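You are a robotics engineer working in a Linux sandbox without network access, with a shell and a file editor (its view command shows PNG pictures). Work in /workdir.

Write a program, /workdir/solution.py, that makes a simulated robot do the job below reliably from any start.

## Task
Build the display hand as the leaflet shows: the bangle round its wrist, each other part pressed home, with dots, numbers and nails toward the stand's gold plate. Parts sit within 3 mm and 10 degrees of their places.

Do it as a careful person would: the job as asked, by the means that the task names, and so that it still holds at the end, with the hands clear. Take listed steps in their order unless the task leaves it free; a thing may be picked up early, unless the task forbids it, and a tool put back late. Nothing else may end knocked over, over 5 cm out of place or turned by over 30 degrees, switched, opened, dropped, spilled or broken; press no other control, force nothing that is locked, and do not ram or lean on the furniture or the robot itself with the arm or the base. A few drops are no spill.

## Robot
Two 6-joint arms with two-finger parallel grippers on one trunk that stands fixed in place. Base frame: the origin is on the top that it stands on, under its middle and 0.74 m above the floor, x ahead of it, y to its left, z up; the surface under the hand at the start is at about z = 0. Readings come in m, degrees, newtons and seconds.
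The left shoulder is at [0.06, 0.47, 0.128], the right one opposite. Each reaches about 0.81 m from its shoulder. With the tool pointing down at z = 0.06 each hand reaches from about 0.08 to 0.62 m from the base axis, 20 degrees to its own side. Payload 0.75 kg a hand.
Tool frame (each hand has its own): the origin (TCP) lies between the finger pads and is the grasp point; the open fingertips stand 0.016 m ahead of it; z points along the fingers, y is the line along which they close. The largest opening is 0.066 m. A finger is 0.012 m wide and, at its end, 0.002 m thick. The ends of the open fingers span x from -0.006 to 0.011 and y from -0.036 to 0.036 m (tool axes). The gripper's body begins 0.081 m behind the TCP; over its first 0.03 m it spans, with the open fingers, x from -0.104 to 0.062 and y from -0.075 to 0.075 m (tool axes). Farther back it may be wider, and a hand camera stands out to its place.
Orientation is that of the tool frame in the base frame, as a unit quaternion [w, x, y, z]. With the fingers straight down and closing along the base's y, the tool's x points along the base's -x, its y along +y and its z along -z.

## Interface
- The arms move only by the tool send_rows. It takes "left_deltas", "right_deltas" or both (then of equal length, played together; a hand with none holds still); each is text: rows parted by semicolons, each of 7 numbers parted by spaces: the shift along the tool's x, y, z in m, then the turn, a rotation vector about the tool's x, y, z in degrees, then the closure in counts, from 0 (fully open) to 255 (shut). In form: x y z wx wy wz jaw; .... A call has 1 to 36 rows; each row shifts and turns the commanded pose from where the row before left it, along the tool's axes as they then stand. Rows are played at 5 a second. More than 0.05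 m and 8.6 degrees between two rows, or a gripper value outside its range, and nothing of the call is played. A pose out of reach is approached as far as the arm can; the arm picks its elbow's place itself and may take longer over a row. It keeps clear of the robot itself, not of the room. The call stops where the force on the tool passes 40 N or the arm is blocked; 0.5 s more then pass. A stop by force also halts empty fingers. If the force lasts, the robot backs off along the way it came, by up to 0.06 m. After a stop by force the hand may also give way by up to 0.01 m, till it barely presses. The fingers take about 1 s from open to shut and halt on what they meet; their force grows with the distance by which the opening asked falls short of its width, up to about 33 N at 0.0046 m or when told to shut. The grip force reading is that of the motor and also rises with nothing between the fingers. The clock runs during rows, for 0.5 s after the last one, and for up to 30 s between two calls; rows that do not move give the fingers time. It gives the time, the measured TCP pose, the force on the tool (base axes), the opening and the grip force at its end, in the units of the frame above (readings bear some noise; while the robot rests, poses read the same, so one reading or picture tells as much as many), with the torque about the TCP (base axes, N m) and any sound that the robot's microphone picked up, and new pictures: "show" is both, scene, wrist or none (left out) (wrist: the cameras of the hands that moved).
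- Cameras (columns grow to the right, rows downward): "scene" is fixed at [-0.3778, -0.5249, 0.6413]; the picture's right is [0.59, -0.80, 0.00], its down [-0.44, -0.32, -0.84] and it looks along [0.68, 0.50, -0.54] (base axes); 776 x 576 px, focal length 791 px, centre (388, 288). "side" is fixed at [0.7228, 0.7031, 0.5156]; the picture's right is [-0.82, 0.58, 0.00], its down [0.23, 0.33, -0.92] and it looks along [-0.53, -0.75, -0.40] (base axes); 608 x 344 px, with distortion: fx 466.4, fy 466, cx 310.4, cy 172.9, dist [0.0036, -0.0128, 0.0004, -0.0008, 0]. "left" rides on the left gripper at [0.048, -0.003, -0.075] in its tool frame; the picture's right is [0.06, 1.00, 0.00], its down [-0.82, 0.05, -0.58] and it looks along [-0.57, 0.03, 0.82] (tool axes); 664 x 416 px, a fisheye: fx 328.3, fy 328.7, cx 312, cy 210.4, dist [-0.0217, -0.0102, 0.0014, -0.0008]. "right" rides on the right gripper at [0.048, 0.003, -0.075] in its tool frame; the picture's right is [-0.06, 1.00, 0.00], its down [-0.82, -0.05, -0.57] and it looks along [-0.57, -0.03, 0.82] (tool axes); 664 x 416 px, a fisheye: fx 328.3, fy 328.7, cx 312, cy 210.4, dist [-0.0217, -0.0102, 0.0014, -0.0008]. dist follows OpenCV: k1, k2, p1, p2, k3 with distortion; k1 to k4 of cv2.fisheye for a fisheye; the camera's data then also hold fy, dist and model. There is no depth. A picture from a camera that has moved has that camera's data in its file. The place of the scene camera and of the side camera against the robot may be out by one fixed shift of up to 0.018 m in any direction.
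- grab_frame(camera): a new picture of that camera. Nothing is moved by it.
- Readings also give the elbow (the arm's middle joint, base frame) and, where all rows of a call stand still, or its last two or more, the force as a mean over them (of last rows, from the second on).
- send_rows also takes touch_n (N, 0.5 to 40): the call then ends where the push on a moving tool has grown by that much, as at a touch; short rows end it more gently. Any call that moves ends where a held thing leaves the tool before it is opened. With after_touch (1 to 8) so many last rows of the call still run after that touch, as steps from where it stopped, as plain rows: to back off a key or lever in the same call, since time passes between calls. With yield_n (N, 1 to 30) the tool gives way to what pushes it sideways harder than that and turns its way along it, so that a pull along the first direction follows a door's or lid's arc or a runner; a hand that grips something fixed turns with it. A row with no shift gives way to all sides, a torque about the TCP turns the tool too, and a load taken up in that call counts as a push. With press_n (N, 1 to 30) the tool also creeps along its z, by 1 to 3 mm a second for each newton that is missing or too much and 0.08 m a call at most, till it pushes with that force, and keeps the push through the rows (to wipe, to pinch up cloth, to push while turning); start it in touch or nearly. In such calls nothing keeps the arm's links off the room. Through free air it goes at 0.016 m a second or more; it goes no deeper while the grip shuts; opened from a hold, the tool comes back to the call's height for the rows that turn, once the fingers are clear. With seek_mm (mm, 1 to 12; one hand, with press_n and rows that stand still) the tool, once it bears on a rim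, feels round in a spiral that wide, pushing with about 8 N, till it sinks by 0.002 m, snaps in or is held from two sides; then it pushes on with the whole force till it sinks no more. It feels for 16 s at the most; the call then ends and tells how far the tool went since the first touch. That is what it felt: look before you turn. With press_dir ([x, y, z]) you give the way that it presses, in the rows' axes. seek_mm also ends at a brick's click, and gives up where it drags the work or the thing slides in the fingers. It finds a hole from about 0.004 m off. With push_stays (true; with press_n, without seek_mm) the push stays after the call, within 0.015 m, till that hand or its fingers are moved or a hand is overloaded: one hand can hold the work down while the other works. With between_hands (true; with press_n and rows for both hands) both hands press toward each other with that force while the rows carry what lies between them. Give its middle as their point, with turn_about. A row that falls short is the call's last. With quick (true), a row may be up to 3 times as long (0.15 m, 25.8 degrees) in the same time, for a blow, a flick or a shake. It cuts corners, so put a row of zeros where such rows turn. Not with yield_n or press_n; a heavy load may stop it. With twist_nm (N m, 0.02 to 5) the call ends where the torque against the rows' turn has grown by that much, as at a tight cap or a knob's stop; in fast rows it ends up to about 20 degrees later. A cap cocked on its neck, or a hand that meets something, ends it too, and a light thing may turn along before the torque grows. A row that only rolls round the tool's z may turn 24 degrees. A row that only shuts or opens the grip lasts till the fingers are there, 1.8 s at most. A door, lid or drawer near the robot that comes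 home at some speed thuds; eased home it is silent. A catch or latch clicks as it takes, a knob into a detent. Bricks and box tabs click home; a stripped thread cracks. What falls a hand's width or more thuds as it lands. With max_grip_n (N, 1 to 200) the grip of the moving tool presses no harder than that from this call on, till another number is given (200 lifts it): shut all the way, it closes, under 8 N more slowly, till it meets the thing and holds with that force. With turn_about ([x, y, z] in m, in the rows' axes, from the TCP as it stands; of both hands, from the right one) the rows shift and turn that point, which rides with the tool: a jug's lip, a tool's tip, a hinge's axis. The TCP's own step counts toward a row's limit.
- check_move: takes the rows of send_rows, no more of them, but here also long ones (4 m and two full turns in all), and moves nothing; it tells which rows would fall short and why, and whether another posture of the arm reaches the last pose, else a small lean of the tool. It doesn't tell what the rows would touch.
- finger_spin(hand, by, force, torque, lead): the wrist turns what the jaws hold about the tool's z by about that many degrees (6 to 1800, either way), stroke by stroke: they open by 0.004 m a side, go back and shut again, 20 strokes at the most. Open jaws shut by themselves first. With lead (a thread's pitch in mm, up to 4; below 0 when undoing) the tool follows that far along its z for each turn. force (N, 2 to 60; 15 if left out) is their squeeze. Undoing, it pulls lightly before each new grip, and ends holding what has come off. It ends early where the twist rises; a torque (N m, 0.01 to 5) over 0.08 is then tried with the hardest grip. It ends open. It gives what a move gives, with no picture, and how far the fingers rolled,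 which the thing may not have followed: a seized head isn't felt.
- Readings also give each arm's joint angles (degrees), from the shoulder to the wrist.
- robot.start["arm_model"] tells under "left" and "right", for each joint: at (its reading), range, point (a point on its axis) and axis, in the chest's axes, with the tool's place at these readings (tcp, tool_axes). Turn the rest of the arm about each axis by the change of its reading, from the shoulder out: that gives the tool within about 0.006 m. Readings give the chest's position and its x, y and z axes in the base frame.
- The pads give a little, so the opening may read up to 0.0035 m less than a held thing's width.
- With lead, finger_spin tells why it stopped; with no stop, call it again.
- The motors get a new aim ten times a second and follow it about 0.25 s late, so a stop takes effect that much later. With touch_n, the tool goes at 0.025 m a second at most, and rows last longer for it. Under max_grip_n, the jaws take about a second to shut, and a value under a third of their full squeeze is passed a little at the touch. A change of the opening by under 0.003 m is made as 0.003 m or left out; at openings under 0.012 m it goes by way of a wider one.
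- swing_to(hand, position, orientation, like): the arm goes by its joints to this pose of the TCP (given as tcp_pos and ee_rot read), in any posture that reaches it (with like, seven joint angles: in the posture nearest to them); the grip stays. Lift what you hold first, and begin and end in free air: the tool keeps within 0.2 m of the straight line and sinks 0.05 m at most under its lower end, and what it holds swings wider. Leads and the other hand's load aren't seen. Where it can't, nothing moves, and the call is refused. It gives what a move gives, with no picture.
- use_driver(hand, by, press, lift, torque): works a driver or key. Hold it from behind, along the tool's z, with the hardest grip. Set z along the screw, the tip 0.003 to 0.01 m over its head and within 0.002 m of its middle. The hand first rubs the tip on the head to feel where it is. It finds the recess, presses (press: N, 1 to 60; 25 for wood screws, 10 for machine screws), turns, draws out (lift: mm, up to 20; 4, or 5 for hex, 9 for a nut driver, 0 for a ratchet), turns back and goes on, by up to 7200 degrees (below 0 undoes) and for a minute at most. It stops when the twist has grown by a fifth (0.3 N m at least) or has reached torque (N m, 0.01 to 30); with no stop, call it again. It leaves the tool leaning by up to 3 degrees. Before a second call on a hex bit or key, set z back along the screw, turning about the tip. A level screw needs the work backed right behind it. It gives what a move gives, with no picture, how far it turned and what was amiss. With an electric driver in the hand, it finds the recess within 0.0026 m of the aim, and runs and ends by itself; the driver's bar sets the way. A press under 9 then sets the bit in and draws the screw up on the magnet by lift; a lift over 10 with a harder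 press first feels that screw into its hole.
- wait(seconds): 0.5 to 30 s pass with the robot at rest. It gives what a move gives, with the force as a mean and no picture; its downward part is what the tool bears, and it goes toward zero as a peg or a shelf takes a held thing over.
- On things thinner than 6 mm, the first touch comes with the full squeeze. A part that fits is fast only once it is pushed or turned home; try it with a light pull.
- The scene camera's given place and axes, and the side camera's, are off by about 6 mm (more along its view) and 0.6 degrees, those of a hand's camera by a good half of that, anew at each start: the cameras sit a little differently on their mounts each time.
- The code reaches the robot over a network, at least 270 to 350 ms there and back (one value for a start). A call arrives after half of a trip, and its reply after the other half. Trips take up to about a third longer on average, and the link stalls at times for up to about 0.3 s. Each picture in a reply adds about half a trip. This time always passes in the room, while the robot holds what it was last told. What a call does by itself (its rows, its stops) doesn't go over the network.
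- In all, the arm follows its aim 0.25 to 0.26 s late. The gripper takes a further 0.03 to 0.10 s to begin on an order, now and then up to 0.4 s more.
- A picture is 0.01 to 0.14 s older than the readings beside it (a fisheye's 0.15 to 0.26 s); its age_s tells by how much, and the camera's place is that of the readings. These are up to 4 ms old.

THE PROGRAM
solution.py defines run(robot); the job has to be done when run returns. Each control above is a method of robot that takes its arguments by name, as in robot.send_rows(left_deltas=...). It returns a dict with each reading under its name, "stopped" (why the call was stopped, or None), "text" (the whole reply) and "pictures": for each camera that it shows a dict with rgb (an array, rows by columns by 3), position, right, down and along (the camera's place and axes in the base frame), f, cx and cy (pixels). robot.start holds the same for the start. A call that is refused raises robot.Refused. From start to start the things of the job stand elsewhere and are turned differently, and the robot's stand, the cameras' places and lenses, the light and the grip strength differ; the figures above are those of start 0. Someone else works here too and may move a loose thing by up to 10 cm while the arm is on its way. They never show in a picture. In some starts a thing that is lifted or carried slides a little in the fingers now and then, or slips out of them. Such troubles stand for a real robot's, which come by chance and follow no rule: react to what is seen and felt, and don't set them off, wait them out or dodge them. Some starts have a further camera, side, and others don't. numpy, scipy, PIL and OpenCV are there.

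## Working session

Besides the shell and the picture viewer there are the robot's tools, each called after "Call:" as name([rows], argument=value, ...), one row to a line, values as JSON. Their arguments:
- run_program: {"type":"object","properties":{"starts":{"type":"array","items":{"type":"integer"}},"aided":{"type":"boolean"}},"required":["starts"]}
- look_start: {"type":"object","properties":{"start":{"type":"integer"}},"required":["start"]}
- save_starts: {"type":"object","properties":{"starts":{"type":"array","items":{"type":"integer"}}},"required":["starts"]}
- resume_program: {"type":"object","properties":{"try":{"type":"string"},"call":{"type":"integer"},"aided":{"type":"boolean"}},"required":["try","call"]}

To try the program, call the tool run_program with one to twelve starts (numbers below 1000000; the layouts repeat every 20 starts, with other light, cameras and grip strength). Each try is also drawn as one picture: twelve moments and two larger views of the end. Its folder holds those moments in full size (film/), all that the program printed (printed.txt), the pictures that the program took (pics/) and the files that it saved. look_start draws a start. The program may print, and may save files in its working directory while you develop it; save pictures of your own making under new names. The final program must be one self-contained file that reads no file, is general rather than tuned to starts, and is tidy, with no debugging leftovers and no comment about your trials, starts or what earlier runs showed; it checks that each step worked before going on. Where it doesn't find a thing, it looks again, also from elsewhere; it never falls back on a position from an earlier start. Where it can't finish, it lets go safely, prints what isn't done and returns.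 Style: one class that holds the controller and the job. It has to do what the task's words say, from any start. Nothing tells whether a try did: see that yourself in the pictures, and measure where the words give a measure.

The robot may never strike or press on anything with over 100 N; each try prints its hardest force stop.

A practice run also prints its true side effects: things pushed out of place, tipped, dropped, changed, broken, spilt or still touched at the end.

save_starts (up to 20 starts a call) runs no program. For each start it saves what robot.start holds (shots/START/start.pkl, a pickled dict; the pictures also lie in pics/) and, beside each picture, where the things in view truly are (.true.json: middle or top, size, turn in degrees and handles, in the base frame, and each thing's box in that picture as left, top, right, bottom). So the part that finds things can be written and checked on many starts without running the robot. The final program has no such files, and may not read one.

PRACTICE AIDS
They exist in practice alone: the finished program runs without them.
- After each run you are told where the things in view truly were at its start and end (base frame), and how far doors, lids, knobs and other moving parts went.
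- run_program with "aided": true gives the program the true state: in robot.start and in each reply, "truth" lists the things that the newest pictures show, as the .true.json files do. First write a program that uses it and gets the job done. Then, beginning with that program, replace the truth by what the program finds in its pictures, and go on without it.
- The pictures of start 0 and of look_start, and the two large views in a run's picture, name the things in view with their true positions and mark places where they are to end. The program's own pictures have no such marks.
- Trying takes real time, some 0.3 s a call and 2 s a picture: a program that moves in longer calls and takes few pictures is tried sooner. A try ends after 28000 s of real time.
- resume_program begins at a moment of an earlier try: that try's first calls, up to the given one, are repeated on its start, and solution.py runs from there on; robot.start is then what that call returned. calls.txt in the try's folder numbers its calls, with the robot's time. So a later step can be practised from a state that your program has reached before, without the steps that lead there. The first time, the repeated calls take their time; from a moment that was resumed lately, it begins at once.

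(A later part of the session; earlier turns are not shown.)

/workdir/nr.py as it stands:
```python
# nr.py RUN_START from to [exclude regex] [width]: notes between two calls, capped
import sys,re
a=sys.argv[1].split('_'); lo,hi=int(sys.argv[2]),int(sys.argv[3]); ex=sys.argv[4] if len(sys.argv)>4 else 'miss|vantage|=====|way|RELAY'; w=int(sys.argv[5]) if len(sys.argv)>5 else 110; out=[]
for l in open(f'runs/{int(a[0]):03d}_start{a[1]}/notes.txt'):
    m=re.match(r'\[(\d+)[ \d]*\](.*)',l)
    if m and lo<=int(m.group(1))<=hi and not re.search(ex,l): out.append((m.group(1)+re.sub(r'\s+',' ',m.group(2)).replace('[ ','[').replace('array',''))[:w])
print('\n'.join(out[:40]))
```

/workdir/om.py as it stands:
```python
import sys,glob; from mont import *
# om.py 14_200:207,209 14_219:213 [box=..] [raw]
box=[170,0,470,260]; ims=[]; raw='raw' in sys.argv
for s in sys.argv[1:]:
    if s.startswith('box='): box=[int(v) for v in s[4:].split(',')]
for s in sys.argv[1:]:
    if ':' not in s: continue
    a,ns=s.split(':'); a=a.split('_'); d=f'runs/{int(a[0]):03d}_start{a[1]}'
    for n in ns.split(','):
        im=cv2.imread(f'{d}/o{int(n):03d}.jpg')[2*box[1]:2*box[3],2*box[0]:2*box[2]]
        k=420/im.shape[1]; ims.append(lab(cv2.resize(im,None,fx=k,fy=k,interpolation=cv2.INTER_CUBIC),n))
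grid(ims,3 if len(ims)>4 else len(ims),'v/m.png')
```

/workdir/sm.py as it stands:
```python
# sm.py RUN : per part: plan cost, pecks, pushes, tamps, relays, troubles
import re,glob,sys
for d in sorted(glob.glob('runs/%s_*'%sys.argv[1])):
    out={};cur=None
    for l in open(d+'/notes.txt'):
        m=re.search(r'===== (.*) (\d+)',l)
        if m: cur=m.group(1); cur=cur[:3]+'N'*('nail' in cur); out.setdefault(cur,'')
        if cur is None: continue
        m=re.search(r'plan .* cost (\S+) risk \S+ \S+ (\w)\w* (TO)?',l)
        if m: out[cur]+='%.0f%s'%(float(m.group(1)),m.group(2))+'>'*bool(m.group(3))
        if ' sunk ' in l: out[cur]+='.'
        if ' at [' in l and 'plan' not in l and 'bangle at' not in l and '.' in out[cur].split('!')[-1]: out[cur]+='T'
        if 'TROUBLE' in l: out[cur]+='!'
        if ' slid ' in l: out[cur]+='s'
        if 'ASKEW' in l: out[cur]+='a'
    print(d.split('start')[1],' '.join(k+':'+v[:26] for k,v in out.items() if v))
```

Call:
run_program(starts=[810,811,812,813,814,815,816,817,818,819])

```text
start 810: the program ran to its end; ended at 1202 s after 597 calls; force stops 0; side effects: none; picture: runs/032_start810/film.png
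truly, at the start (base frame, m): hand stand middle [0.299, -0.009, 0.017], turned 26.0 degrees; jade bangle middle [0.233, 0.296, 0.01], turned -90.0 degrees; wrist piece middle [0.233, 0.196, 0.032], turned -90.0 degrees; palm piece middle [0.338, 0.248, 0.046], turned -90.0 degrees; thumb piece middle [0.323, -0.267, 0.031], turned -84.0 degrees; index finger piece middle [0.311, -0.157, 0.038], turned -84.0 degrees; middle finger piece middle [0.327, -0.304, 0.044], turned -84.0 degrees; ring finger piece middle [0.315, -0.193, 0.041], turned -84.0 degrees; little finger piece middle [0.319, -0.23, 0.033], turned -84.0 degrees; red nail tip middle [0.225, -0.203, 0.021], turned -84.0 degrees; pink nail tip middle [0.237, -0.314, 0.021], turned -84.0 degrees; gold nail tip middle [0.221, -0.167, 0.021], turned -84.0 degrees; purple nail tip middle [0.229, -0.24, 0.021], turned -84.0 degrees; teal nail tip middle [0.233, -0.277, 0.021], turned -84.0 degrees; display hand leaflet middle [0.539, -0.158, 0.133], turned -93.0 degrees; grey hand part tray middle [0.278, 0.248, 0.006], turned -90.0 degrees
truly, at the end (base frame, m): hand stand middle [0.3, -0.009, 0.017], turned 26.0 degrees; jade bangle middle [0.3, -0.009, 0.024], turned -6.0 degrees; wrist piece middle [0.299, -0.008, 0.046], turned 26.0 degrees; palm piece middle [0.289, -0.013, 0.1], turned 26.0 degrees; thumb piece middle [0.249, -0.033, 0.118], turned 25.0 degrees; index finger piece middle [0.271, -0.022, 0.163], turned 26.0 degrees; middle finger piece middle [0.29, -0.013, 0.17], turned 26.0 degrees; ring finger piece middle [0.309, -0.004, 0.166], turned 25.0 degrees; little finger piece middle [0.328, 0.006, 0.158], turned 26.0 degrees; red nail tip middle [0.249, -0.033, 0.152], turned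 23.0 degrees; pink nail tip middle [0.271, -0.023, 0.204], turned 27.0 degrees; gold nail tip middle [0.29, -0.014, 0.217], turned 29.0 degrees; purple nail tip middle [0.309, -0.004, 0.21], turned 26.0 degrees; teal nail tip middle [0.328, 0.005, 0.194], turned 24.0 degrees; grey hand part tray middle [0.278, 0.248, 0.006], turned -90.0 degrees; white finger tray middle [0.269, -0.236, 0.009], turned -84.0 degrees

start 811: the program ran to its end; ended at 1145 s after 576 calls; force stops 0; side effects: none; picture: runs/032_start811/film.png
truly, at the start (base frame, m): hand stand middle [0.31, -0.058, 0.017], turned 62.0 degrees; jade bangle middle [0.297, 0.257, 0.01], turned -107.0 degrees; wrist piece middle [0.268, 0.161, 0.032], turned -107.0 degrees; palm piece middle [0.383, 0.18, 0.046], turned -107.0 degrees; thumb piece middle [0.379, -0.324, 0.031], turned -82.0 degrees; index finger piece middle [0.364, -0.214, 0.038], turned -82.0 degrees; middle finger piece middle [0.384, -0.361, 0.044], turned -82.0 degrees; ring finger piece middle [0.369, -0.251, 0.041], turned -82.0 degrees; little finger piece middle [0.374, -0.288, 0.033], turned -82.0 degrees; red nail tip middle [0.279, -0.264, 0.021], turned -82.0 degrees; pink nail tip middle [0.294, -0.373, 0.021], turned -82.0 degrees; gold nail tip middle [0.274, -0.227, 0.021], turned -82.0 degrees; purple nail tip middle [0.284, -0.3, 0.021], turned -82.0 degrees; teal nail tip middle [0.289, -0.337, 0.021], turned -82.0 degrees; grey hand part tray middle [0.326, 0.198, 0.006], turned -107.0 degrees; white finger tray middle [0.324, -0.295, 0.009], turned -82.0 degrees
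truly, at the end (base frame, m): hand stand middle [0.309, -0.058, 0.017], turned 63.0 degrees; jade bangle middle [0.309, -0.057, 0.024], turned -163.0 degrees; wrist piece middle [0.309, -0.057, 0.046], turned 63.0 degrees; palm piece middle [0.303, -0.068, 0.1], turned 63.0 degrees; thumb piece middle [0.283, -0.107, 0.118], turned 63.0 degrees; index finger piece middle [0.294, -0.085, 0.163], turned 63.0 degrees; middle finger piece middle [0.304, -0.067, 0.17], turned 63.0 degrees; ring finger piece middle [0.314, -0.048, 0.166], turned 63.0 degrees; little finger piece middle [0.323, -0.029, 0.158], turned 64.0 degrees; red nail tip middle [0.284, -0.107, 0.152], turned 62.0 degrees; pink nail tip middle [0.295, -0.086, 0.204], turned 62.0 degrees; gold nail tip middle [0.304, -0.067, 0.217], turned 62.0 degrees; purple nail tip middle [0.314, -0.048, 0.21], turned 64.0 degrees; teal nail tip middle [0.323, -0.03, 0.194], turned 64.0 degrees; white finger tray middle [0.325, -0.295, 0.009], turned -82.0 degrees; grey hand part tray middle [0.326, 0.198, 0.006], turned -107.0 degrees

start 812: the program ran to its end; ended at 1150 s after 591 calls; force stops 0; side effects: none; picture: runs/032_start812/film.png
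truly, at the start (base frame, m): hand stand middle [0.263, 0.051, 0.017], turned -16.0 degrees; jade bangle middle [0.224, 0.336, 0.01], turned -80.0 degrees; wrist piece middle [0.242, 0.237, 0.032], turned -80.0 degrees; palm piece middle [0.336, 0.307, 0.046], turned -80.0 degrees; thumb piece middle [0.33, -0.243, 0.031], turned -85.0 degrees; index finger piece middle [0.32, -0.132, 0.038], turned -85.0 degrees; middle finger piece middle [0.333, -0.28, 0.044], turned -85.0 degrees; ring finger piece middle [0.323, -0.169, 0.041], turned -85.0 degrees; little finger piece middle [0.326, -0.206, 0.033], turned -85.0 degrees; red nail tip middle [0.233, -0.177, 0.021], turned -85.0 degrees; pink nail tip middle [0.243, -0.288, 0.021], turned -85.0 degrees; gold nail tip middle [0.229, -0.14, 0.021], turned -85.0 degrees; purple nail tip middle [0.236, -0.214, 0.021], turned -85.0 degrees; teal nail tip middle [0.239, -0.251, 0.021], turned -85.0 degrees; white finger tray middle [0.276, -0.21, 0.009], turned -85.0 degrees; display hand leaflet middle [0.525, -0.175, 0.133], turned -92.0 degrees
truly, at the end (base frame, m): hand stand middle [0.263, 0.051, 0.017], turned -17.0 degrees; jade bangle middle [0.263, 0.05, 0.024], turned 84.0 degrees; wrist piece middle [0.263, 0.052, 0.046], turned -17.0 degrees; palm piece middle [0.252, 0.055, 0.1], turned -16.0 degrees; thumb piece middle [0.21, 0.067, 0.118], turned -18.0 degrees; index finger piece middle [0.233, 0.06, 0.163], turned -16.0 degrees; middle finger piece middle [0.253, 0.055, 0.17], turned -17.0 degrees; ring finger piece middle [0.273, 0.049, 0.166], turned -17.0 degrees; little finger piece middle [0.294, 0.043, 0.158], turned -17.0 degrees; red nail tip middle [0.21, 0.067, 0.152], turned -16.0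 degrees; pink nail tip middle [0.233, 0.06, 0.205], turned -15.0 degrees; gold nail tip middle [0.254, 0.054, 0.217], turned -19.0 degrees; purple nail tip middle [0.273, 0.048, 0.21], turned -18.0 degrees; teal nail tip middle [0.293, 0.042, 0.194], turned -17.0 degrees; grey hand part tray middle [0.277, 0.297, 0.006], turned -80.0 degrees; white finger tray middle [0.276, -0.211, 0.009], turned -85.0 degrees

start 813: the program ran to its end; ended at 1174 s after 581 calls; force stops 0; side effects: none; picture: runs/032_start813/film.png
truly, at the start (base frame, m): hand stand middle [0.156, 0.001, 0.017], turned 61.0 degrees; jade bangle middle [0.176, 0.294, 0.01], turned -86.0 degrees; wrist piece middle [0.182, 0.194, 0.032], turned -86.0 degrees; palm piece middle [0.284, 0.252, 0.046], turned -86.0 degrees; thumb piece middle [0.284, -0.272, 0.031], turned -83.0 degrees; index finger piece middle [0.27, -0.162, 0.038], turned -83.0 degrees; middle finger piece middle [0.288, -0.309, 0.044], turned -83.0 degrees; ring finger piece middle [0.275, -0.199, 0.041], turned -83.0 degrees; little finger piece middle [0.279, -0.235, 0.033], turned -83.0 degrees; red nail tip middle [0.185, -0.21, 0.021], turned -83.0 degrees; pink nail tip middle [0.198, -0.32, 0.021], turned -83.0 degrees; gold nail tip middle [0.18, -0.173, 0.021], turned -83.0 degrees; purple nail tip middle [0.189, -0.247, 0.021], turned -83.0 degrees; teal nail tip middle [0.194, -0.283, 0.021], turned -83.0 degrees; pink staff t-shirt middle [0.384, 0.496, 0.049], its own corners (two of the hem, then the upper outer ends) [[0.508, 0.501, 0.013], [0.373, 0.499, 0.005], [0.485, 0.571, 0.005], [0.458, 0.434, 0.005]], the middle of its top edge [0.247, 0.526, 0.006], 12% lying open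; shirt basket middle [0.375, 0.5, 0.035], turned -90.0 degrees
truly, at the end (base frame, m): hand stand middle [0.156, 0.001, 0.017], turned 61.0 degrees; jade bangle middle [0.156, 0.0, 0.024], turned 152.0 degrees; wrist piece middle [0.155, 0.001, 0.046], turned 62.0 degrees; palm piece middle [0.15, -0.009, 0.1], turned 62.0 degrees; thumb piece middle [0.129, -0.048, 0.118], turned 64.0 degrees; index finger piece middle [0.14, -0.027, 0.163], turned 61.0 degrees; middle finger piece middle [0.15, -0.008, 0.17], turned 63.0 degrees; ring finger piece middle [0.16, 0.01, 0.166], turned 62.0 degrees; little finger piece middle [0.17, 0.029, 0.158], turned 63.0 degrees; red nail tip middle [0.129, -0.048, 0.152], turned 62.0 degrees; pink nail tip middle [0.141, -0.027, 0.204], turned 58.0 degrees; gold nail tip middle [0.15, -0.008, 0.217], turned 61.0 degrees; purple nail tip middle [0.16, 0.01, 0.21], turned 61.0 degrees; teal nail tip middle [0.17, 0.029, 0.194], turned 62.0 degrees; white finger tray middle [0.23, -0.242, 0.009], turned -83.0 degrees; grey hand part tray middle [0.223, 0.249, 0.006], turned -87.0 degrees
wrist: it slipped out of the jaws

start 814: the program ran to its end; ended at 1618 s after 784 calls; force stops 0; side effects: none; picture: runs/032_start814/film.png
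truly, at the start (base frame, m): hand stand middle [0.209, -0.007, 0.017], turned -168.0 degrees; jade bangle middle [0.229, 0.304, 0.01], turned -95.0 degrees; wrist piece middle [0.221, 0.204, 0.032], turned -95.0 degrees; palm piece middle [0.329, 0.248, 0.046], turned -95.0 degrees; thumb piece middle [0.307, -0.292, 0.031], turned -95.0 degrees; index finger piece middle [0.317, -0.181, 0.038], turned -95.0 degrees; middle finger piece middle [0.304, -0.329, 0.044], turned -95.0 degrees; ring finger piece middle [0.313, -0.218, 0.041], turned -95.0 degrees; little finger piece middle [0.31, -0.255, 0.033], turned -95.0 degrees; red nail tip middle [0.223, -0.21, 0.021], turned -95.0 degrees; pink nail tip middle [0.214, -0.321, 0.021], turned -95.0 degrees; gold nail tip middle [0.226, -0.173, 0.021], turned -95.0 degrees; purple nail tip middle [0.22, -0.247, 0.021], turned -95.0 degrees; teal nail tip middle [0.217, -0.284, 0.021], turned -95.0 degrees; display hand leaflet middle [0.529, -0.212, 0.133], turned -82.0 degrees; white finger tray middle [0.26, -0.251, 0.009], turned -95.0 degrees
truly, at the end (base frame, m): hand stand middle [0.209, -0.008, 0.017], turned -167.0 degrees; jade bangle middle [0.208, -0.009, 0.024], turned -20.0 degrees; wrist piece middle [0.209, -0.008, 0.046], turned -167.0 degrees; palm piece middle [0.22, -0.006, 0.1], turned -168.0 degrees; thumb piece middle [0.264, 0.003, 0.118], turned -169.0 degrees; index finger piece middle [0.24, -0.002, 0.163], turned -168.0 degrees; middle finger piece middle [0.219, -0.006, 0.17], turned -168.0 degrees; ring finger piece middle [0.199, -0.011, 0.166], turned -169.0 degrees; little finger piece middle [0.178, -0.015, 0.158], turned -168.0 degrees; red nail tip middle [0.263, 0.004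, 0.152], turned -169.0 degrees; pink nail tip middle [0.239, -0.002, 0.204], turned -167.0 degrees; gold nail tip middle [0.219, -0.007, 0.217], turned -166.0 degrees; purple nail tip middle [0.198, -0.01, 0.21], turned -170.0 degrees; teal nail tip middle [0.178, -0.014, 0.194], turned -170.0 degrees; white finger tray middle [0.262, -0.251, 0.009], turned -95.0 degrees; grey hand part tray middle [0.268, 0.253, 0.006], turned -95.0 degrees
palm: it slipped out of the jaws
palm: it slipped out of the jaws

start 815: the program ran to its end; ended at 1223 s after 575 calls; force stops 0; side effects: none; picture: runs/032_start815/film.png
truly, at the start (base frame, m): hand stand middle [0.25, -0.054, 0.017], turned 156.0 degrees; jade bangle middle [0.284, 0.24, 0.01], turned -95.0 degrees; wrist piece middle [0.276, 0.141, 0.032], turned -95.0 degrees; palm piece middle [0.384, 0.184, 0.046], turned -95.0 degrees; thumb piece middle [0.389, -0.317, 0.031], turned -84.0 degrees; index finger piece middle [0.378, -0.206, 0.038], turned -84.0 degrees; middle finger piece middle [0.393, -0.354, 0.044], turned -84.0 degrees; ring finger piece middle [0.382, -0.243, 0.041], turned -84.0 degrees; little finger piece middle [0.386, -0.28, 0.033], turned -84.0 degrees; red nail tip middle [0.292, -0.252, 0.021], turned -84.0 degrees; pink nail tip middle [0.303, -0.363, 0.021], turned -84.0 degrees; gold nail tip middle [0.288, -0.215, 0.021], turned -84.0 degrees; purple nail tip middle [0.296, -0.289, 0.021], turned -84.0 degrees; teal nail tip middle [0.299, -0.326, 0.021], turned -84.0 degrees; pink staff t-shirt middle [0.484, 0.446, 0.049], its own corners (two of the hem, then the upper outer ends) [[0.608, 0.451, 0.013], [0.472, 0.449, 0.005], [0.585, 0.521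, 0.005], [0.558, 0.384, 0.005]], the middle of its top edge [0.347, 0.477, 0.006], 12% lying open; shirt basket middle [0.475, 0.45, 0.035], turned -90.0 degrees
truly, at the end (base frame, m): hand stand middle [0.25, -0.054, 0.017], turned 156.0 degrees; jade bangle middle [0.25, -0.056, 0.024], turned 34.0 degrees; wrist piece middle [0.249, -0.055, 0.046], turned 157.0 degrees; palm piece middle [0.26, -0.059, 0.1], turned 157.0 degrees; thumb piece middle [0.301, -0.077, 0.118], turned 157.0 degrees; index finger piece middle [0.278, -0.067, 0.163], turned 157.0 degrees; middle finger piece middle [0.259, -0.059, 0.17], turned 157.0 degrees; ring finger piece middle [0.24, -0.051, 0.166], turned 156.0 degrees; little finger piece middle [0.22, -0.042, 0.158], turned 157.0 degrees; red nail tip middle [0.301, -0.076, 0.152], turned 157.0 degrees; pink nail tip middle [0.278, -0.067, 0.204], turned 157.0 degrees; gold nail tip middle [0.259, -0.059, 0.217], turned 155.0 degrees; purple nail tip middle [0.24, -0.05, 0.21], turned 156.0 degrees; teal nail tip middle [0.221, -0.042, 0.194], turned 152.0 degrees; white finger tray middle [0.339, -0.285, 0.009], turned -84.0 degrees; grey hand part tray middle [0.324, 0.189, 0.006], turned -95.0 degrees

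start 816: the program ran to its end; ended at 1088 s after 568 calls; force stops 0; side effects: none; picture: runs/032_start816/film.png
truly, at the start (base frame, m): hand stand middle [0.299, -0.035, 0.017], turned -180.0 degrees; jade bangle middle [0.225, 0.276, 0.01], turned -79.0 degrees; wrist piece middle [0.245, 0.178, 0.032], turned -79.0 degrees; palm piece middle [0.337, 0.249, 0.046], turned -79.0 degrees; thumb piece middle [0.325, -0.277, 0.031], turned -90.0 degrees; index finger piece middle [0.325, -0.166, 0.038], turned -90.0 degrees; middle finger piece middle [0.325, -0.314, 0.044], turned -90.0 degrees; ring finger piece middle [0.325, -0.203, 0.041], turned -90.0 degrees; little finger piece middle [0.325, -0.24, 0.033], turned -90.0 degrees; red nail tip middle [0.234, -0.203, 0.021], turned -90.0 degrees; pink nail tip middle [0.234, -0.314, 0.021], turned -90.0 degrees; gold nail tip middle [0.234, -0.166, 0.021], turned -90.0 degrees; purple nail tip middle [0.234, -0.24, 0.021], turned -90.0 degrees; teal nail tip middle [0.234, -0.277, 0.021], turned -90.0 degrees; display hand leaflet middle [0.541, -0.074, 0.133], turned -85.0 degrees; white finger tray middle [0.275, -0.24, 0.009], turned -90.0 degrees
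truly, at the end (base frame, m): hand stand middle [0.299, -0.035, 0.017], turned 180.0 degrees; jade bangle middle [0.297, -0.037, 0.024], turned -19.0 degrees; wrist piece middle [0.299, -0.036, 0.046], turned -180.0 degrees; palm piece middle [0.311, -0.036, 0.1], turned -180.0 degrees; thumb piece middle [0.355, -0.036, 0.118], turned 180.0 degrees; index finger piece middle [0.331, -0.036, 0.163], turned 180.0 degrees; middle finger piece middle [0.31, -0.036, 0.17], turned 180.0 degrees; ring finger piece middle [0.289, -0.036, 0.166], turned 179.0 degrees; little finger piece middle [0.268, -0.036, 0.158], turned -180.0 degrees; red nail tip middle [0.355, -0.035, 0.152], turned 179.0 degrees; pink nail tip middle [0.33, -0.035, 0.204], turned 178.0 degrees; gold nail tip middle [0.309, -0.036, 0.217], turned -180.0 degrees; purple nail tip middle [0.288, -0.035, 0.21], turned -179.0 degrees; teal nail tip middle [0.268, -0.035, 0.194], turned 179.0 degrees; white finger tray middle [0.275, -0.242, 0.009], turned -89.0 degrees; grey hand part tray middle [0.278, 0.238, 0.006], turned -79.0 degrees

start 817: the program ran to its end; ended at 2140 s after 1065 calls; force stops 1, the hardest at 40 N; side effects: none; picture: runs/032_start817/film.png
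truly, at the start (base frame, m): hand stand middle [0.315, -0.038, 0.017], turned -129.0 degrees; jade bangle middle [0.281, 0.268, 0.01], turned -90.0 degrees; wrist piece middle [0.28, 0.168, 0.032], turned -90.0 degrees; palm piece middle [0.386, 0.219, 0.046], turned -90.0 degrees; thumb piece middle [0.372, -0.333, 0.031], turned -89.0 degrees; index finger piece middle [0.37, -0.222, 0.038], turned -89.0 degrees; middle finger piece middle [0.373, -0.37, 0.044], turned -89.0 degrees; ring finger piece middle [0.371, -0.259, 0.041], turned -89.0 degrees; little finger piece middle [0.372, -0.296, 0.033], turned -89.0 degrees; red nail tip middle [0.28, -0.26, 0.021], turned -89.0 degrees; pink nail tip middle [0.282, -0.371, 0.021], turned -89.0 degrees; gold nail tip middle [0.28, -0.223, 0.021], turned -89.0 degrees; purple nail tip middle [0.281, -0.297, 0.021], turned -89.0 degrees; teal nail tip middle [0.282, -0.334, 0.021], turned -89.0 degrees; pink staff t-shirt middle [0.484, 0.446, 0.049], its own corners (two of the hem, then the upper outer ends) [[0.608, 0.451, 0.013], [0.473, 0.449, 0.005], [0.585, 0.521, 0.005], [0.558, 0.384, 0.005]], the middle of its top edge [0.347, 0.476, 0.006], 12% lying open; shirt basket middle [0.475, 0.45, 0.035], turned -90.0 degrees
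truly, at the end (base frame, m): hand stand middle [0.315, -0.038, 0.017], turned -129.0 degrees; jade bangle middle [0.317, -0.037, 0.024], turned 143.0 degrees; wrist piece middle [0.316, -0.039, 0.046], turned -130.0 degrees; palm piece middle [0.323, -0.03, 0.1], turned -131.0 degrees; thumb piece middle [0.352, 0.004, 0.118], turned -131.0 degrees; index finger piece middle [0.336, -0.015, 0.163], turned -131.0 degrees; middle finger piece middle [0.323, -0.031, 0.17], turned -126.0 degrees; ring finger piece middle [0.309, -0.047, 0.166], turned -130.0 degrees; little finger piece middle [0.295, -0.063, 0.158], turned -130.0 degrees; red nail tip middle [0.352, 0.004, 0.153], turned -130.0 degrees; pink nail tip middle [0.336, -0.015, 0.204], turned -133.0 degrees; gold nail tip middle [0.322, -0.031, 0.217], turned -128.0 degrees; purple nail tip middle [0.308, -0.046, 0.21], turned -132.0 degrees; teal nail tip middle [0.295, -0.062, 0.194], turned -129.0 degrees; white finger tray middle [0.322, -0.298, 0.009], turned -89.0 degrees; grey hand part tray middle [0.326, 0.22, 0.006], turned -91.0 degrees
bangle: the jaws do not get to it
middle: it does not go onto its seat
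middle: it does not go onto its seat

start 818: the program ran to its end; ended at 1216 s after 600 calls; force stops 0; side effects: none; picture: runs/032_start818/film.png
truly, at the start (base frame, m): hand stand middle [0.224, -0.014, 0.017], turned 172.0 degrees; jade bangle middle [0.21, 0.291, 0.01], turned -78.0 degrees; wrist piece middle [0.23, 0.193, 0.032], turned -78.0 degrees; palm piece middle [0.323, 0.265, 0.046], turned -78.0 degrees; thumb piece middle [0.33, -0.292, 0.031], turned -87.0 degrees; index finger piece middle [0.324, -0.181, 0.038], turned -87.0 degrees; middle finger piece middle [0.332, -0.329, 0.044], turned -87.0 degrees; ring finger piece middle [0.326, -0.218, 0.041], turned -87.0 degrees; little finger piece middle [0.328, -0.255, 0.033], turned -87.0 degrees; red nail tip middle [0.236, -0.223, 0.021], turned -87.0 degrees; pink nail tip middle [0.242, -0.334, 0.021], turned -87.0 degrees; gold nail tip middle [0.234, -0.186, 0.021], turned -87.0 degrees; purple nail tip middle [0.238, -0.26, 0.021], turned -87.0 degrees; teal nail tip middle [0.24, -0.297, 0.021], turned -87.0 degrees; display hand leaflet middle [0.538, -0.114, 0.133], turned -88.0 degrees; white finger tray middle [0.278, -0.258, 0.009], turned -87.0 degrees
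truly, at the end (base frame, m): hand stand middle [0.224, -0.014, 0.017], turned 172.0 degrees; jade bangle middle [0.223, -0.017, 0.024], turned 95.0 degrees; wrist piece middle [0.224, -0.015, 0.046], turned 172.0 degrees; palm piece middle [0.235, -0.017, 0.1], turned 173.0 degrees; thumb piece middle [0.279, -0.022, 0.118], turned 172.0 degrees; index finger piece middle [0.255, -0.019, 0.163], turned 172.0 degrees; middle finger piece middle [0.234, -0.016, 0.17], turned 173.0 degrees; ring finger piece middle [0.213, -0.014, 0.166], turned 172.0 degrees; little finger piece middle [0.193, -0.011, 0.158], turned 172.0 degrees; red nail tip middle [0.279, -0.022, 0.152], turned 171.0 degrees; pink nail tip middle [0.255, -0.019, 0.204], turned 173.0 degrees; gold nail tip middle [0.234, -0.017, 0.217], turned 172.0 degrees; purple nail tip middle [0.213, -0.013, 0.21], turned 171.0 degrees; teal nail tip middle [0.193, -0.011, 0.194], turned 171.0 degrees; grey hand part tray middle [0.264, 0.254, 0.006], turned -78.0 degrees; white finger tray middle [0.28, -0.258, 0.009], turned -87.0 degrees

start 819: the program ran to its end; ended at 1092 s after 565 calls; force stops 0; side effects: none; picture: runs/032_start819/film.png
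truly, at the start (base frame, m): hand stand middle [0.238, 0.015, 0.017], turned -145.0 degrees; jade bangle middle [0.229, 0.317, 0.01], turned -98.0 degrees; wrist piece middle [0.215, 0.218, 0.032], turned -98.0 degrees; palm piece middle [0.326, 0.255, 0.046], turned -98.0 degrees; thumb piece middle [0.313, -0.288, 0.031], turned -89.0 degrees; index finger piece middle [0.31, -0.177, 0.038], turned -89.0 degrees; middle finger piece middle [0.313, -0.325, 0.044], turned -89.0 degrees; ring finger piece middle [0.311, -0.214, 0.041], turned -89.0 degrees; little finger piece middle [0.312, -0.251, 0.033], turned -89.0 degrees; red nail tip middle [0.221, -0.216, 0.021], turned -89.0 degrees; pink nail tip middle [0.223, -0.327, 0.021], turned -89.0 degrees; gold nail tip middle [0.22, -0.179, 0.021], turned -89.0 degrees; purple nail tip middle [0.221, -0.253, 0.021], turned -89.0 degrees; teal nail tip middle [0.222, -0.29, 0.021], turned -89.0 degrees; display hand leaflet middle [0.49, -0.225, 0.133], turned -92.0 degrees; white finger tray middle [0.262, -0.252, 0.009], turned -89.0 degrees
truly, at the end (base frame, m): hand stand middle [0.238, 0.014, 0.017], turned -145.0 degrees; jade bangle middle [0.239, 0.013, 0.024], turned 116.0 degrees; wrist piece middle [0.239, 0.014, 0.046], turned -145.0 degrees; palm piece middle [0.249, 0.02, 0.1], turned -145.0 degrees; thumb piece middle [0.285, 0.046, 0.118], turned -147.0 degrees; index finger piece middle [0.265, 0.032, 0.163], turned -145.0 degrees; middle finger piece middle [0.248, 0.02, 0.17], turned -145.0 degrees; ring finger piece middle [0.23, 0.008, 0.166], turned -146.0 degrees; little finger piece middle [0.213, -0.004, 0.158], turned -145.0 degrees; red nail tip middle [0.285, 0.046, 0.152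], turned -147.0 degrees; pink nail tip middle [0.265, 0.032, 0.204], turned -146.0 degrees; gold nail tip middle [0.247, 0.02, 0.217], turned -146.0 degrees; purple nail tip middle [0.23, 0.008, 0.211], turned -144.0 degrees; teal nail tip middle [0.213, -0.004, 0.194], turned -146.0 degrees; white finger tray middle [0.264, -0.252, 0.009], turned -89.0 degrees; grey hand part tray middle [0.266, 0.264, 0.006], turned -98.0 degrees
```

```bash
cd /workdir; python3 sm.py 032; for d in runs/032_*; do echo -n "$d "; grep 'bangle at' $d/notes.txt | sed 's/.*at//' | tr -s ' ' | tr '\n' ';'; echo; done; grep -E 'TROUBLE|  ! ' runs/032_start817/notes.txt | grep -v snap | cut -c1-170
```

```text
810 wri:1l. ban:2l. pal:2l. thu:1r. lit:2r. ind:1r. rin:1r. mid:1r... thuN:2r. litN:4r. indN:3r. rinN:4r. midN:3r.
811 wri:3l. ban:2l. pal:5l. thu:1r. lit:1r.. ind:1r. rin:1r. mid:1r. thuN:2r. litN:3r. indN:2r. rinN:2r. midN:2r.
812 wri:1l. ban:2l.T pal:1l... thu:4r. lit:3r. ind:2r. rin:2r. mid:6r. thuN:6r. litN:10r. indN:8r. rinN:10r. midN:8l7l.
813 wri:1l!1l. ban:2l. pal:1l. thu:1r. lit:1r. ind:1r. rin:1r. mid:1r. thuN:2r. litN:3rs. indN:3r. rinN:2r. midN:2r.
814 wri:1l. ban:4l.T pal:1l!34l>7l>!10l>1l. thu:1r. lit:1r. ind:1r.... rin:1r. mid:1r. thuN:2r. litN:2r. indN:3r. rinN:2r. midN:2r.
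815 wri:1l. ban:5l. pal:3l. thu:1r. lit:1r. ind:1r. rin:1r. mid:1r. thuN:2r. litN:2r. indN:2r. rinN:2r. midN:2r.
816 wri:1l. ban:4l. pal:4l. thu:1r. lit:1r. ind:2r. rin:1r. mid:1r.. thuN:3r. litN:2rs. indN:4r. rinN:2r. midN:4r.
817 wri:3l. ban:5l!5l. pal:5l. thu:1r. lit:1r. ind:1r. rin:1r.... mid:1r......a...!..s......s.!. thuN:5r. litN:2r. indN:6r.sT rinN:2r. midN:3r.
818 wri:1l.. ban:4l. pal:1l.. thu:1r. lit:1r. ind:1r. rin:1r. mid:1r. thuN:2r. litN:2rs. indN:3r. rinN:2r. midN:2r.
819 wri:1l. ban:5l.T pal:1l. thu:2r. lit:1r. ind:1r. rin:1r. mid:1r. thuN:8r. litN:2r. indN:5r. rinN:3r. midN:4r.
runs/032_start810  [-0.6 -0.2 0.6 -0.5 -0.3 -0. ];
runs/032_start811  [-0.3 -0.4 -0.4 0.2 0. 0.1];
runs/032_start812  [-0.8 -2.4 -0.1 -0.3 0.9 -0. ]; [-1.3 -1.6 0.1 0.3 -0.8 0.1];
runs/032_start813  [ 0.7 -0.3 0.9 0.9 -0.7 -0.1];
runs/032_start814  [ 1.5 1.6 -0.5 0.3 -1.5 0.1]; [ 0.7 0.5 0.4 -0.1 0.8 -0.1];
runs/032_start815  [-0.9 1.1 -0.8 -0.8 0. -0. ];
runs/032_start816  [ 2.4 0.8 -0.5 0.2 -0.7 0.1];
runs/032_start817  [-2.2 0.5 0.1 -0.5 0.3 0.1];
runs/032_start818  [ 1.6 0.6 -0.2 -0.2 -0.7 0.2];
runs/032_start819  [-0.2 1.7 0. -0.3 0.3 0.1]; [ 0. 0.3 0.2 -0.1 0.3 -0.1];
[73 145] TROUBLE bangle the jaws do not get to it
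[537 1069] TROUBLE middle it does not go onto its seat
[698 1399] TROUBLE middle it does not go onto its seat
[967 1950]   ! stopped in row 3 (right hand): the force on the tool passed its limit at 40 N (the reading None F [5.9 9.5 8.4] w 13.6
```

View /workdir/runs/032_start817/film.png

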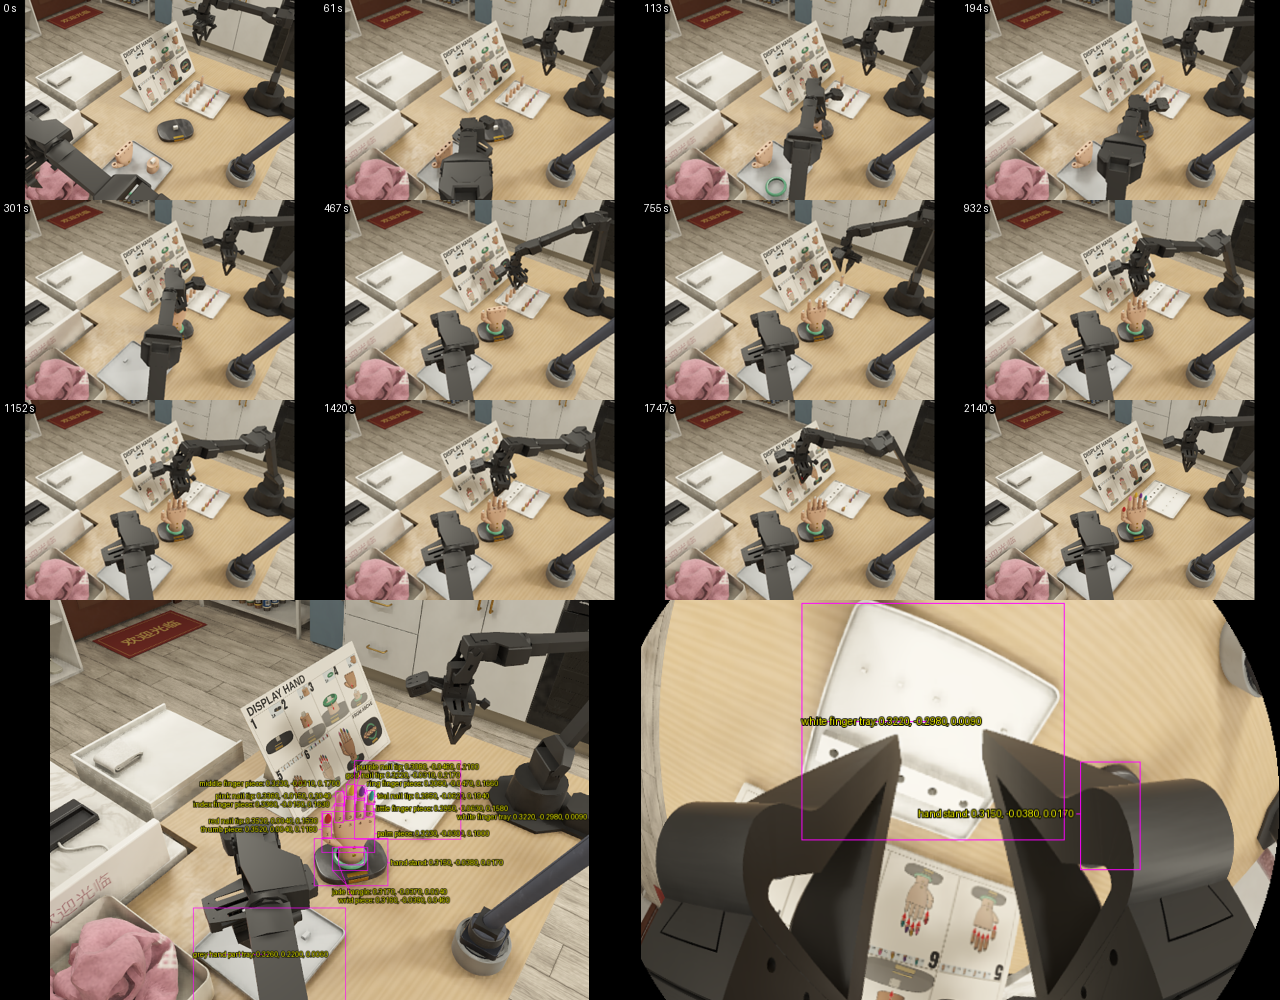

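```bash
cd /workdir && grep -n -E '=====|plan ' runs/032_start817/notes.txt | cut -c1-190 | sed -n 12,24p; python3 nr.py 32_817 325 560 'miss|push|way|held' 150 | cut -c1-150 | head -70
```

```text
172:[216 435] plan little cost 0.70 risk 0.0 0.0 right  at [-1.7  1.  38. ] z [-0.  0. -1.] y [-0.5 -0.9  0. ] q [59.8 24.1 65.4 -1.7 91.7 40.2]
202:[263 529] ===== index 0
203:[263 529] plan index cost 1.17 risk 0.0 0.0 right  at [ 0.7 -0.  48.1] z [-0.2  0.  -1. ] y [-0. -1.  0.] q [59.6 28.9 56.5 -3.8 84.1 10.4]
225:[302 601] ===== ring 0
226:[302 601] plan ring cost 0.75 risk 0.0 0.0 right  at [-0.6  0.2 54.1] z [-0.1  0.  -1. ] y [-0.3 -1.   0. ] q [60.5 24.5 61.8 -4.3 89.6 26.1]
274:[379 747] ===== middle 0
275:[379 747] plan middle cost 0.99 risk 0.0 0.0 right  at [-0.6  0.  61.1] z [-0.1  0.  -1. ] y [-0. -1.  0.] q [59.6 29.7 52.  -2.8 93.8 10.3]
374:[537 1069] ===== middle 1
480:[698 1399] ===== middle 2
582:[852 1708] ===== thumb nail 0
583:[852 1708] plan thumb nail cost 4.52 risk 0.0 0.0 right  at [-0.6  0.  19.6] z [-0.1  0.  -1. ] y [-0. -1.  0.] q [59.  41.9 40.  -3.1 93.3  9.7]
614:[894 1804] ===== little nail 0
615:[894 1804] plan little nail cost 1.99 risk 0.0 0.0 right  at [-1.9  0.5 19.5] z [-0.  0. -1.] y [-0.3 -1.   0. ] q [60.2 25.2 60.4 -2.1 96.3 26.7]
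329 sunk [0.2 0.3 13.3 0. 0.8 -0.4] F [4.7 9. 7.6]
336 look sta 0.92/97/0.5 ban 0.87/91/0.3 pal 0.63/181/0.1 lit 0.56/22/0.1 ind 0.72/36/0.1 rin 0.72/89/1.0
341 look sta 0.95/133/0.4 wri 0.55/15/0.2 ban 0.80/92/0.3 pal 0.76/114/0.1 lit 0.66/44/0.2 ind 0.74/27/0.1 rin 0.64/55/0.7
347 sunk [0.1 0.2 12.3 0.2 0.9 -0.3] F [3.3 7.8 6.2]
352 look sta 0.95/130/0.1 wri 0.65/15/0.2 ban 0.78/104/0.3 pal 0.78/115/0.0 lit 0.64/40/0.1 ind 0.55/20/0.1 rin 0.67/59/0.8
357 sunk [-1.4 0. 13.1 0.2 0.5 0.1] F [2.8 6.9 10.9]
362 look sta 0.95/136/0.3 wri 0.67/17/0.3 ban 0.80/89/0.2 pal 0.74/110/0.0 lit 0.70/46/0.1 ind 0.69/32/0.0 rin 0.61/54/0.7
372 sunk [1.2 -1. 3.4 -0.2 -0.5 0.1] F [2.7 6.9 8.4]
375 ! snap F [-1.2 -1.2 13.3] w 13.6
379 look sta 0.95/128/0.3 wri 0.46/22/0.3 ban 0.79/94/0.4 pal 0.78/116/0.0 lit 0.63/37/0.1 ind 0.74/59/0.2 rin 0.65/49/0.1
379 seated ring [0. 0. 0. 0.2 -0. -0.1] True
379 ===== middle 0
379 plan middle cost 0.99 risk 0.0 0.0 right at [-0.6 0. 61.1] z [-0.1 0. -1. ] y [-0. -1. 0.] q [59.6 29.7 52. -2.8 93.8 10.3]
382 look sta 0.99/45/0.4 wri 0.43/30/0.4 ban 0.81/49/0.5 mid 0.84/101/0.3 litN 0.95/40/0.1 indN 0.95/42/0.1
389 at [0.5 -1.5 -0.1 0.5 0.5 -0.2] q [15.5 1.5 118.2 3.8 59.6 -78.4]
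390 gripped 15.0 want 15.4 F [1.1 1. 2.5] [0.5 -1.6 -0.1 0.6 0.4 -0. ]
392 look sta 0.99/38/0.3 wri 0.51/15/0.2 ban 0.70/33/0.3 mid 0.85/96/1.2 litN 0.96/43/0.1 indN 0.97/46/0.0
395 look sta 0.98/49/0.5 wri 0.45/37/0.6 ban 0.81/69/0.3 pal 0.65/119/0.1 thu 0.76/26/0.1 lit 0.55/40/0.0 ind 0.80/40/0.0 rin 0.74/55/0.2 mid 0.62/93/
400 look sta 0.94/118/0.3 ban 0.78/86/0.3 pal 0.71/108/0.3 lit 0.75/18/0.2 rin 0.73/48/0.2 mid 0.65/60/0.3
415 sunk [0.6 -1.9 8.9 0. 2.1 0. ] F [3.5 8. 10.3]
420 look sta 0.95/52/0.5 wri 0.48/30/0.4 ban 0.84/63/0.3 pal 0.70/97/0.1 thu 0.79/26/0.1 lit 0.54/37/0.1 ind 0.76/47/0.1 rin 0.69/50/0.1 mid 0.58/90/0
425 look sta 0.97/115/0.2 ban 0.78/85/0.2 pal 0.72/108/0.3 lit 0.73/15/0.1 rin 0.74/48/0.2 mid 0.62/60/0.1
432 sunk [0.3 -1.1 8.8 -0.2 1.2 -0.3] F [3.4 7.8 7. ]
435 look sta 0.95/118/0.4 ban 0.80/86/0.2 pal 0.75/113/0.2 lit 0.72/18/0.1 rin 0.72/48/0.2 mid 0.60/57/0.1
444 sunk [-0.8 -1.4 9. 0. 2. -0. ] F [4.3 8.4 9.9]
447 look sta 0.95/108/0.2 ban 0.81/79/0.2 pal 0.73/113/0.2 lit 0.87/13/0.1 rin 0.72/48/0.1 mid 0.57/61/0.1
460 sunk [0.6 -0.9 9.2 -0.5 -0. 0.1] F [6.3 10.2 6.8]
465 look sta 0.98/48/0.7 wri 0.47/33/0.5 ban 0.86/66/0.3 pal 0.66/102/0.1 thu 0.80/28/0.0 lit 0.62/43/0.1 ind 0.77/48/0.1 rin 0.77/52/0.1 mid 0.64/90/
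470 look sta 0.94/119/0.3 ban 0.78/96/0.2 pal 0.72/114/0.2 lit 0.73/15/0.1 rin 0.73/43/0.1 mid 0.63/60/0.7
481 sunk [0.7 -0.7 10.6 -0.2 1.8 -0.1] F [3. 7.3 10.1]
486 look sta 0.95/114/0.2 ban 0.82/91/0.3 pal 0.61/119/0.1 lit 0.90/17/0.2 rin 0.73/43/0.1 mid 0.62/63/0.7
491 sunk [-1.6 1. 14.6 -0.1 0.8 0. ] F [4.9 8.4 11.4]
494 look sta 0.95/123/0.8 ban 0.77/96/0.3 pal 0.63/121/0.2 lit 0.75/16/0.2 rin 0.75/48/0.1 mid 0.49/50/2.2
499 sunk [-0.7 -0.6 12.9 -0.2 0.8 0.1] F [4.9 9.5 11.1]
506 look sta 0.98/50/0.2 wri 0.45/32/0.3 ban 0.85/80/0.3 pal 0.70/130/0.1 lit 0.61/41/0.1 ind 0.85/32/0.1 rin 0.74/52/0.1 mid 0.62/91/1.7
511 look sta 0.93/112/0.2 ban 0.81/85/0.2 pal 0.65/119/0.2 rin 0.71/43/0.1 mid 0.59/63/1.1
522 sunk [-0.7 0.4 13.4 0.1 0.8 6.1] F [6.9 10.5 9.3]
527 look sta 0.96/118/0.2 ban 0.90/88/0.3 pal 0.61/115/0.1 lit 0.94/15/0.1 rin 0.73/43/0.1 mid 0.63/62/0.8
534 sunk [-0.8 0.3 13.5 0.1 1.1 -6. ] F [5.6 8.3 11.6]
537 TROUBLE middle it does not go onto its seat
```

```bash
cd /workdir && python3 nr.py 32_817 390 462 'look|way' 150 | cut -c1-110 | head -64; echo ...; python3 nr.py 32_817 538 852 'miss|look|way|held' 120 | cut -c1-100 | head -60
```

```text
390 gripped 15.0 want 15.4 F [1.1 1. 2.5] [0.5 -1.6 -0.1 0.6 0.4 -0. ]
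395 held [-0.4 -0.7 0.3 -0.7 -0.3 1. ] 
400 held [-0.4 -0.7 0.3 -0.7 -0.3 1. ] 
400 miss middle [1.7 0.3 -6.8] [-0.1 0.1 0.1]
401 miss middle [1.1 -1.4 -3.5] [-0.3 0.3 0.1]
402 miss middle [1.3 0.1 -0.3] [0. 0.4 -0.1]
403 miss middle [1.1 1.1 -0.7] [-0. 0.4 0. ]
404 miss middle [-0. -0.7 -1.1] [-0.5 0.7 -0.1]
405 miss middle [-1.6 0.9 -1.9] [-0.1 1. 0.1]
406 miss middle [0.2 -0.6 -2.6] [-0.6 0.7 0. ]
407 miss middle [0.6 -0.1 -0.4] [-0.3 0.8 0.1]
415 sunk [0.6 -1.9 8.9 0. 2.1 0. ] F [3.5 8. 10.3]
420 held [-0.5 -0.2 0.5 -0.2 -0.3 1.4] 
425 held [-0.5 -0.2 0.5 -0.2 -0.3 1.4] 
425 miss middle [1.7 -0.6 -9.1] [-0.2 0.2 0.3]
426 miss middle [-0. -0. -2.3] [-0.1 0.2 0.3]
432 sunk [0.3 -1.1 8.8 -0.2 1.2 -0.3] F [3.4 7.8 7. ]
435 held [-0.5 -0.2 0.5 -0.2 -0.3 1.4] 
435 miss middle [2.2 1.5 -3.8] [-0.3 0.3 0.1]
436 miss middle [0.5 -1.3 0.9] [-0.7 0.7 0.2]
437 miss middle [0.1 0.7 1. ] [-0.2 0.8 0.1]
438 miss middle [0.3 -0.4 -0.4] [-0.5 0.9 0.2]
444 sunk [-0.8 -1.4 9. 0. 2. -0. ] F [4.3 8.4 9.9]
447 held [-0.5 -0.2 0.5 -0.2 -0.3 1.4] 
447 miss middle [-0.3 -1.4 -7.5] [-1.2 1.3 0.2]
448 miss middle [-1.1 -0.7 -1.6] [0. -0.1 0. ]
449 miss middle [-0.6 1.3 2.1] [0.6 -0.4 -0. ]
450 miss middle [-1.3 -0.1 2.3] [0.5 -0.4 0.1]
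451 miss middle [0.3 -1.5 0.2] [0.3 -0.5 0. ]
452 miss middle [1.5 0.4 3.3] [0.8 -0.9 -0.1]
453 miss middle [-1.2 -0.3 -3.4] [0.3 -0.4 0. ]
454 miss middle [0.2 1.2 5.9] [0.9 -0.7 0.1]
460 sunk [0.6 -0.9 9.2 -0.5 -0. 0.1] F [6.3 10.2 6.8]
...
559 sunk [-2. 1.2 12.7 0.2 1.8 -0.4] F [4.5 7.8 11. ]
578 sunk [0.3 -0.7 10.2 -0. 1.2 -0.3] F [5.6 9.8 8.4]
579 push [0.7 -0.6 10.4 -0.2 1.3 -0.2] F [-0.1 1.8 6.4] w 14.3 4.5 off 0.7
583 slid middle -2.5
595 sunk [-2.2 0.5 12. -0. 0.5 -0.2] F [5. 8.3 10.8]
596 push [-1.9 0.5 12. -0.2 0.4 -0.1] F [-0.9 -1. 7.3] w 14.3 4.5 off 0.5
608 sunk [1.4 -0.8 10.2 -0.1 0.4 0.3] F [4.7 10.1 9.8]
609 push [1.4 -0.7 10. -0.3 0.7 0.2] F [5.1 8.5 13.1] w 14.3 4.5 off 0.5
634 sunk [0. -1.1 9.9 -0.1 1.5 -0.2] F [4.6 7.5 10.3]
635 push [-0.1 -1.1 9.9 -0.2 2. -0.1] F [4.3 8.6 14.6] w 14.3 4.5 off 0.6
647 sunk [0.3 1.6 11.7 0. 0.5 -0.4] F [6.5 10.6 6.3]
648 push [0.3 1.7 11.8 0.1 0.8 -0.4] F [5.6 8.2 10. ] w 14.3 4.5 off 0.5
663 sunk [-0.2 -0.9 11. -0.1 -0.1 -0.2] F [5.6 11.4 8.1]
664 push [0. -0.8 11.1 -0.4 -0.2 -0.4] F [1.2 3.6 7.3] w 14.0 4.5 off 0.4
684 sunk [-0.2 -0.5 10.6 -0.5 0.9 6. ] F [5. 8. 8.8]
685 push [-0.1 -0.5 10.9 -0.4 1.1 6. ] F [2.6 5.5 10.1] w 14.0 4.5 off 0.4
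689 slid middle -2.7
695 sunk [-0.3 -0.9 9.1 0.1 0.6 -5.8] F [5.2 10.2 9.9]
696 push [-0.3 -0.6 9.3 0.2 0.7 -5.9] F [4.4 9.1 13.2] w 14.0 4.5 off 0.2
698 TROUBLE middle it does not go onto its seat
698 ===== middle 2
714 sunk [1.2 0.7 11.8 -0. 1.1 -0.2] F [5.7 9.7 7. ]
730 sunk [0.1 1. 11.6 0.2 1.1 -0.1] F [5.9 10.5 7.5]
731 push [0.3 0.9 11.7 0. 1.5 -0.1] F [4.9 8.4 10.6] w 14.0 4.5 off 0.8
743 sunk [-2. 0.5 11.3 0. 0.9 -0. ] F [4.5 8.4 9.7]
744 push [-2.2 0.6 11.5 -0.3 1.1 0. ] F [3.4 7.4 14.5] w 14.0 4.5 off 0.8
759 sunk [0.7 -0.2 10.3 -0.3 0.4 0.1] F [5.5 9.1 9.5]
760 push [0.9 -0.2 10.3 -0.3 0.5 0.2] F [3.5 5.3 9.6] w 14.0 4.5 off 0.1
781 sunk [0.3 -0.3 10.1 0.1 1.1 -0.4] F [5.4 8.7 8.7]
782 push [0.7 -0.5 10. 0.2 1.1 -0.5] F [0.6 1.6 6.4] w 14.0 4.5 off 0.6
791 sunk [-0.2 0.5 12.3 0.2 1.7 -0.3] F [3.9 10. 9.7]
792 push [0.8 -0.7 11.9 0.1 1.5 -0.2] F [2.2 6.5 8.9] w 14.0 4.5 off 1.6
802 sunk [-1.9 -0.3 12.1 -0.1 0.4 0.2] F [4.4 8.3 11.3]
823 sunk [-0.6 -0.6 9.9 -0.4 1.1 6. ] F [5.3 10.3 10. ]
824 push [-0.3 -0.6 10.1 -0.4 1. 5.9] F [1.2 5.3 10.4] w 14.0 4.5 off 0.2
844 sunk [0.4 -0.5 2.5 -0.1 0.2 -5.9] F [6.9 10.7 6.8]
845 push [0.9 -0.5 2.1 -0. 0.3 -5.9] F [4.6 11.1 11.1] w 14.0 4.5 off 0.8
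846 push [1.1 -0.8 2. -0.2 0.2 -5.9] F [2.1 2.5 9.3] w 14.0 9.0 off 1.1
847 push [1.2 -1.2 1.8 -0.4 0.3 -5.9] F [-0.1 0.8 13.2] w 14.0 13.5 off 1.3
848 ! snap F [-4. -5.2 9.1] w 14.0
```

```bash
cd /workdir && python3 om.py 32_817:392,395,400,425 box=200,40,420,300
```

```text
(no output)
```

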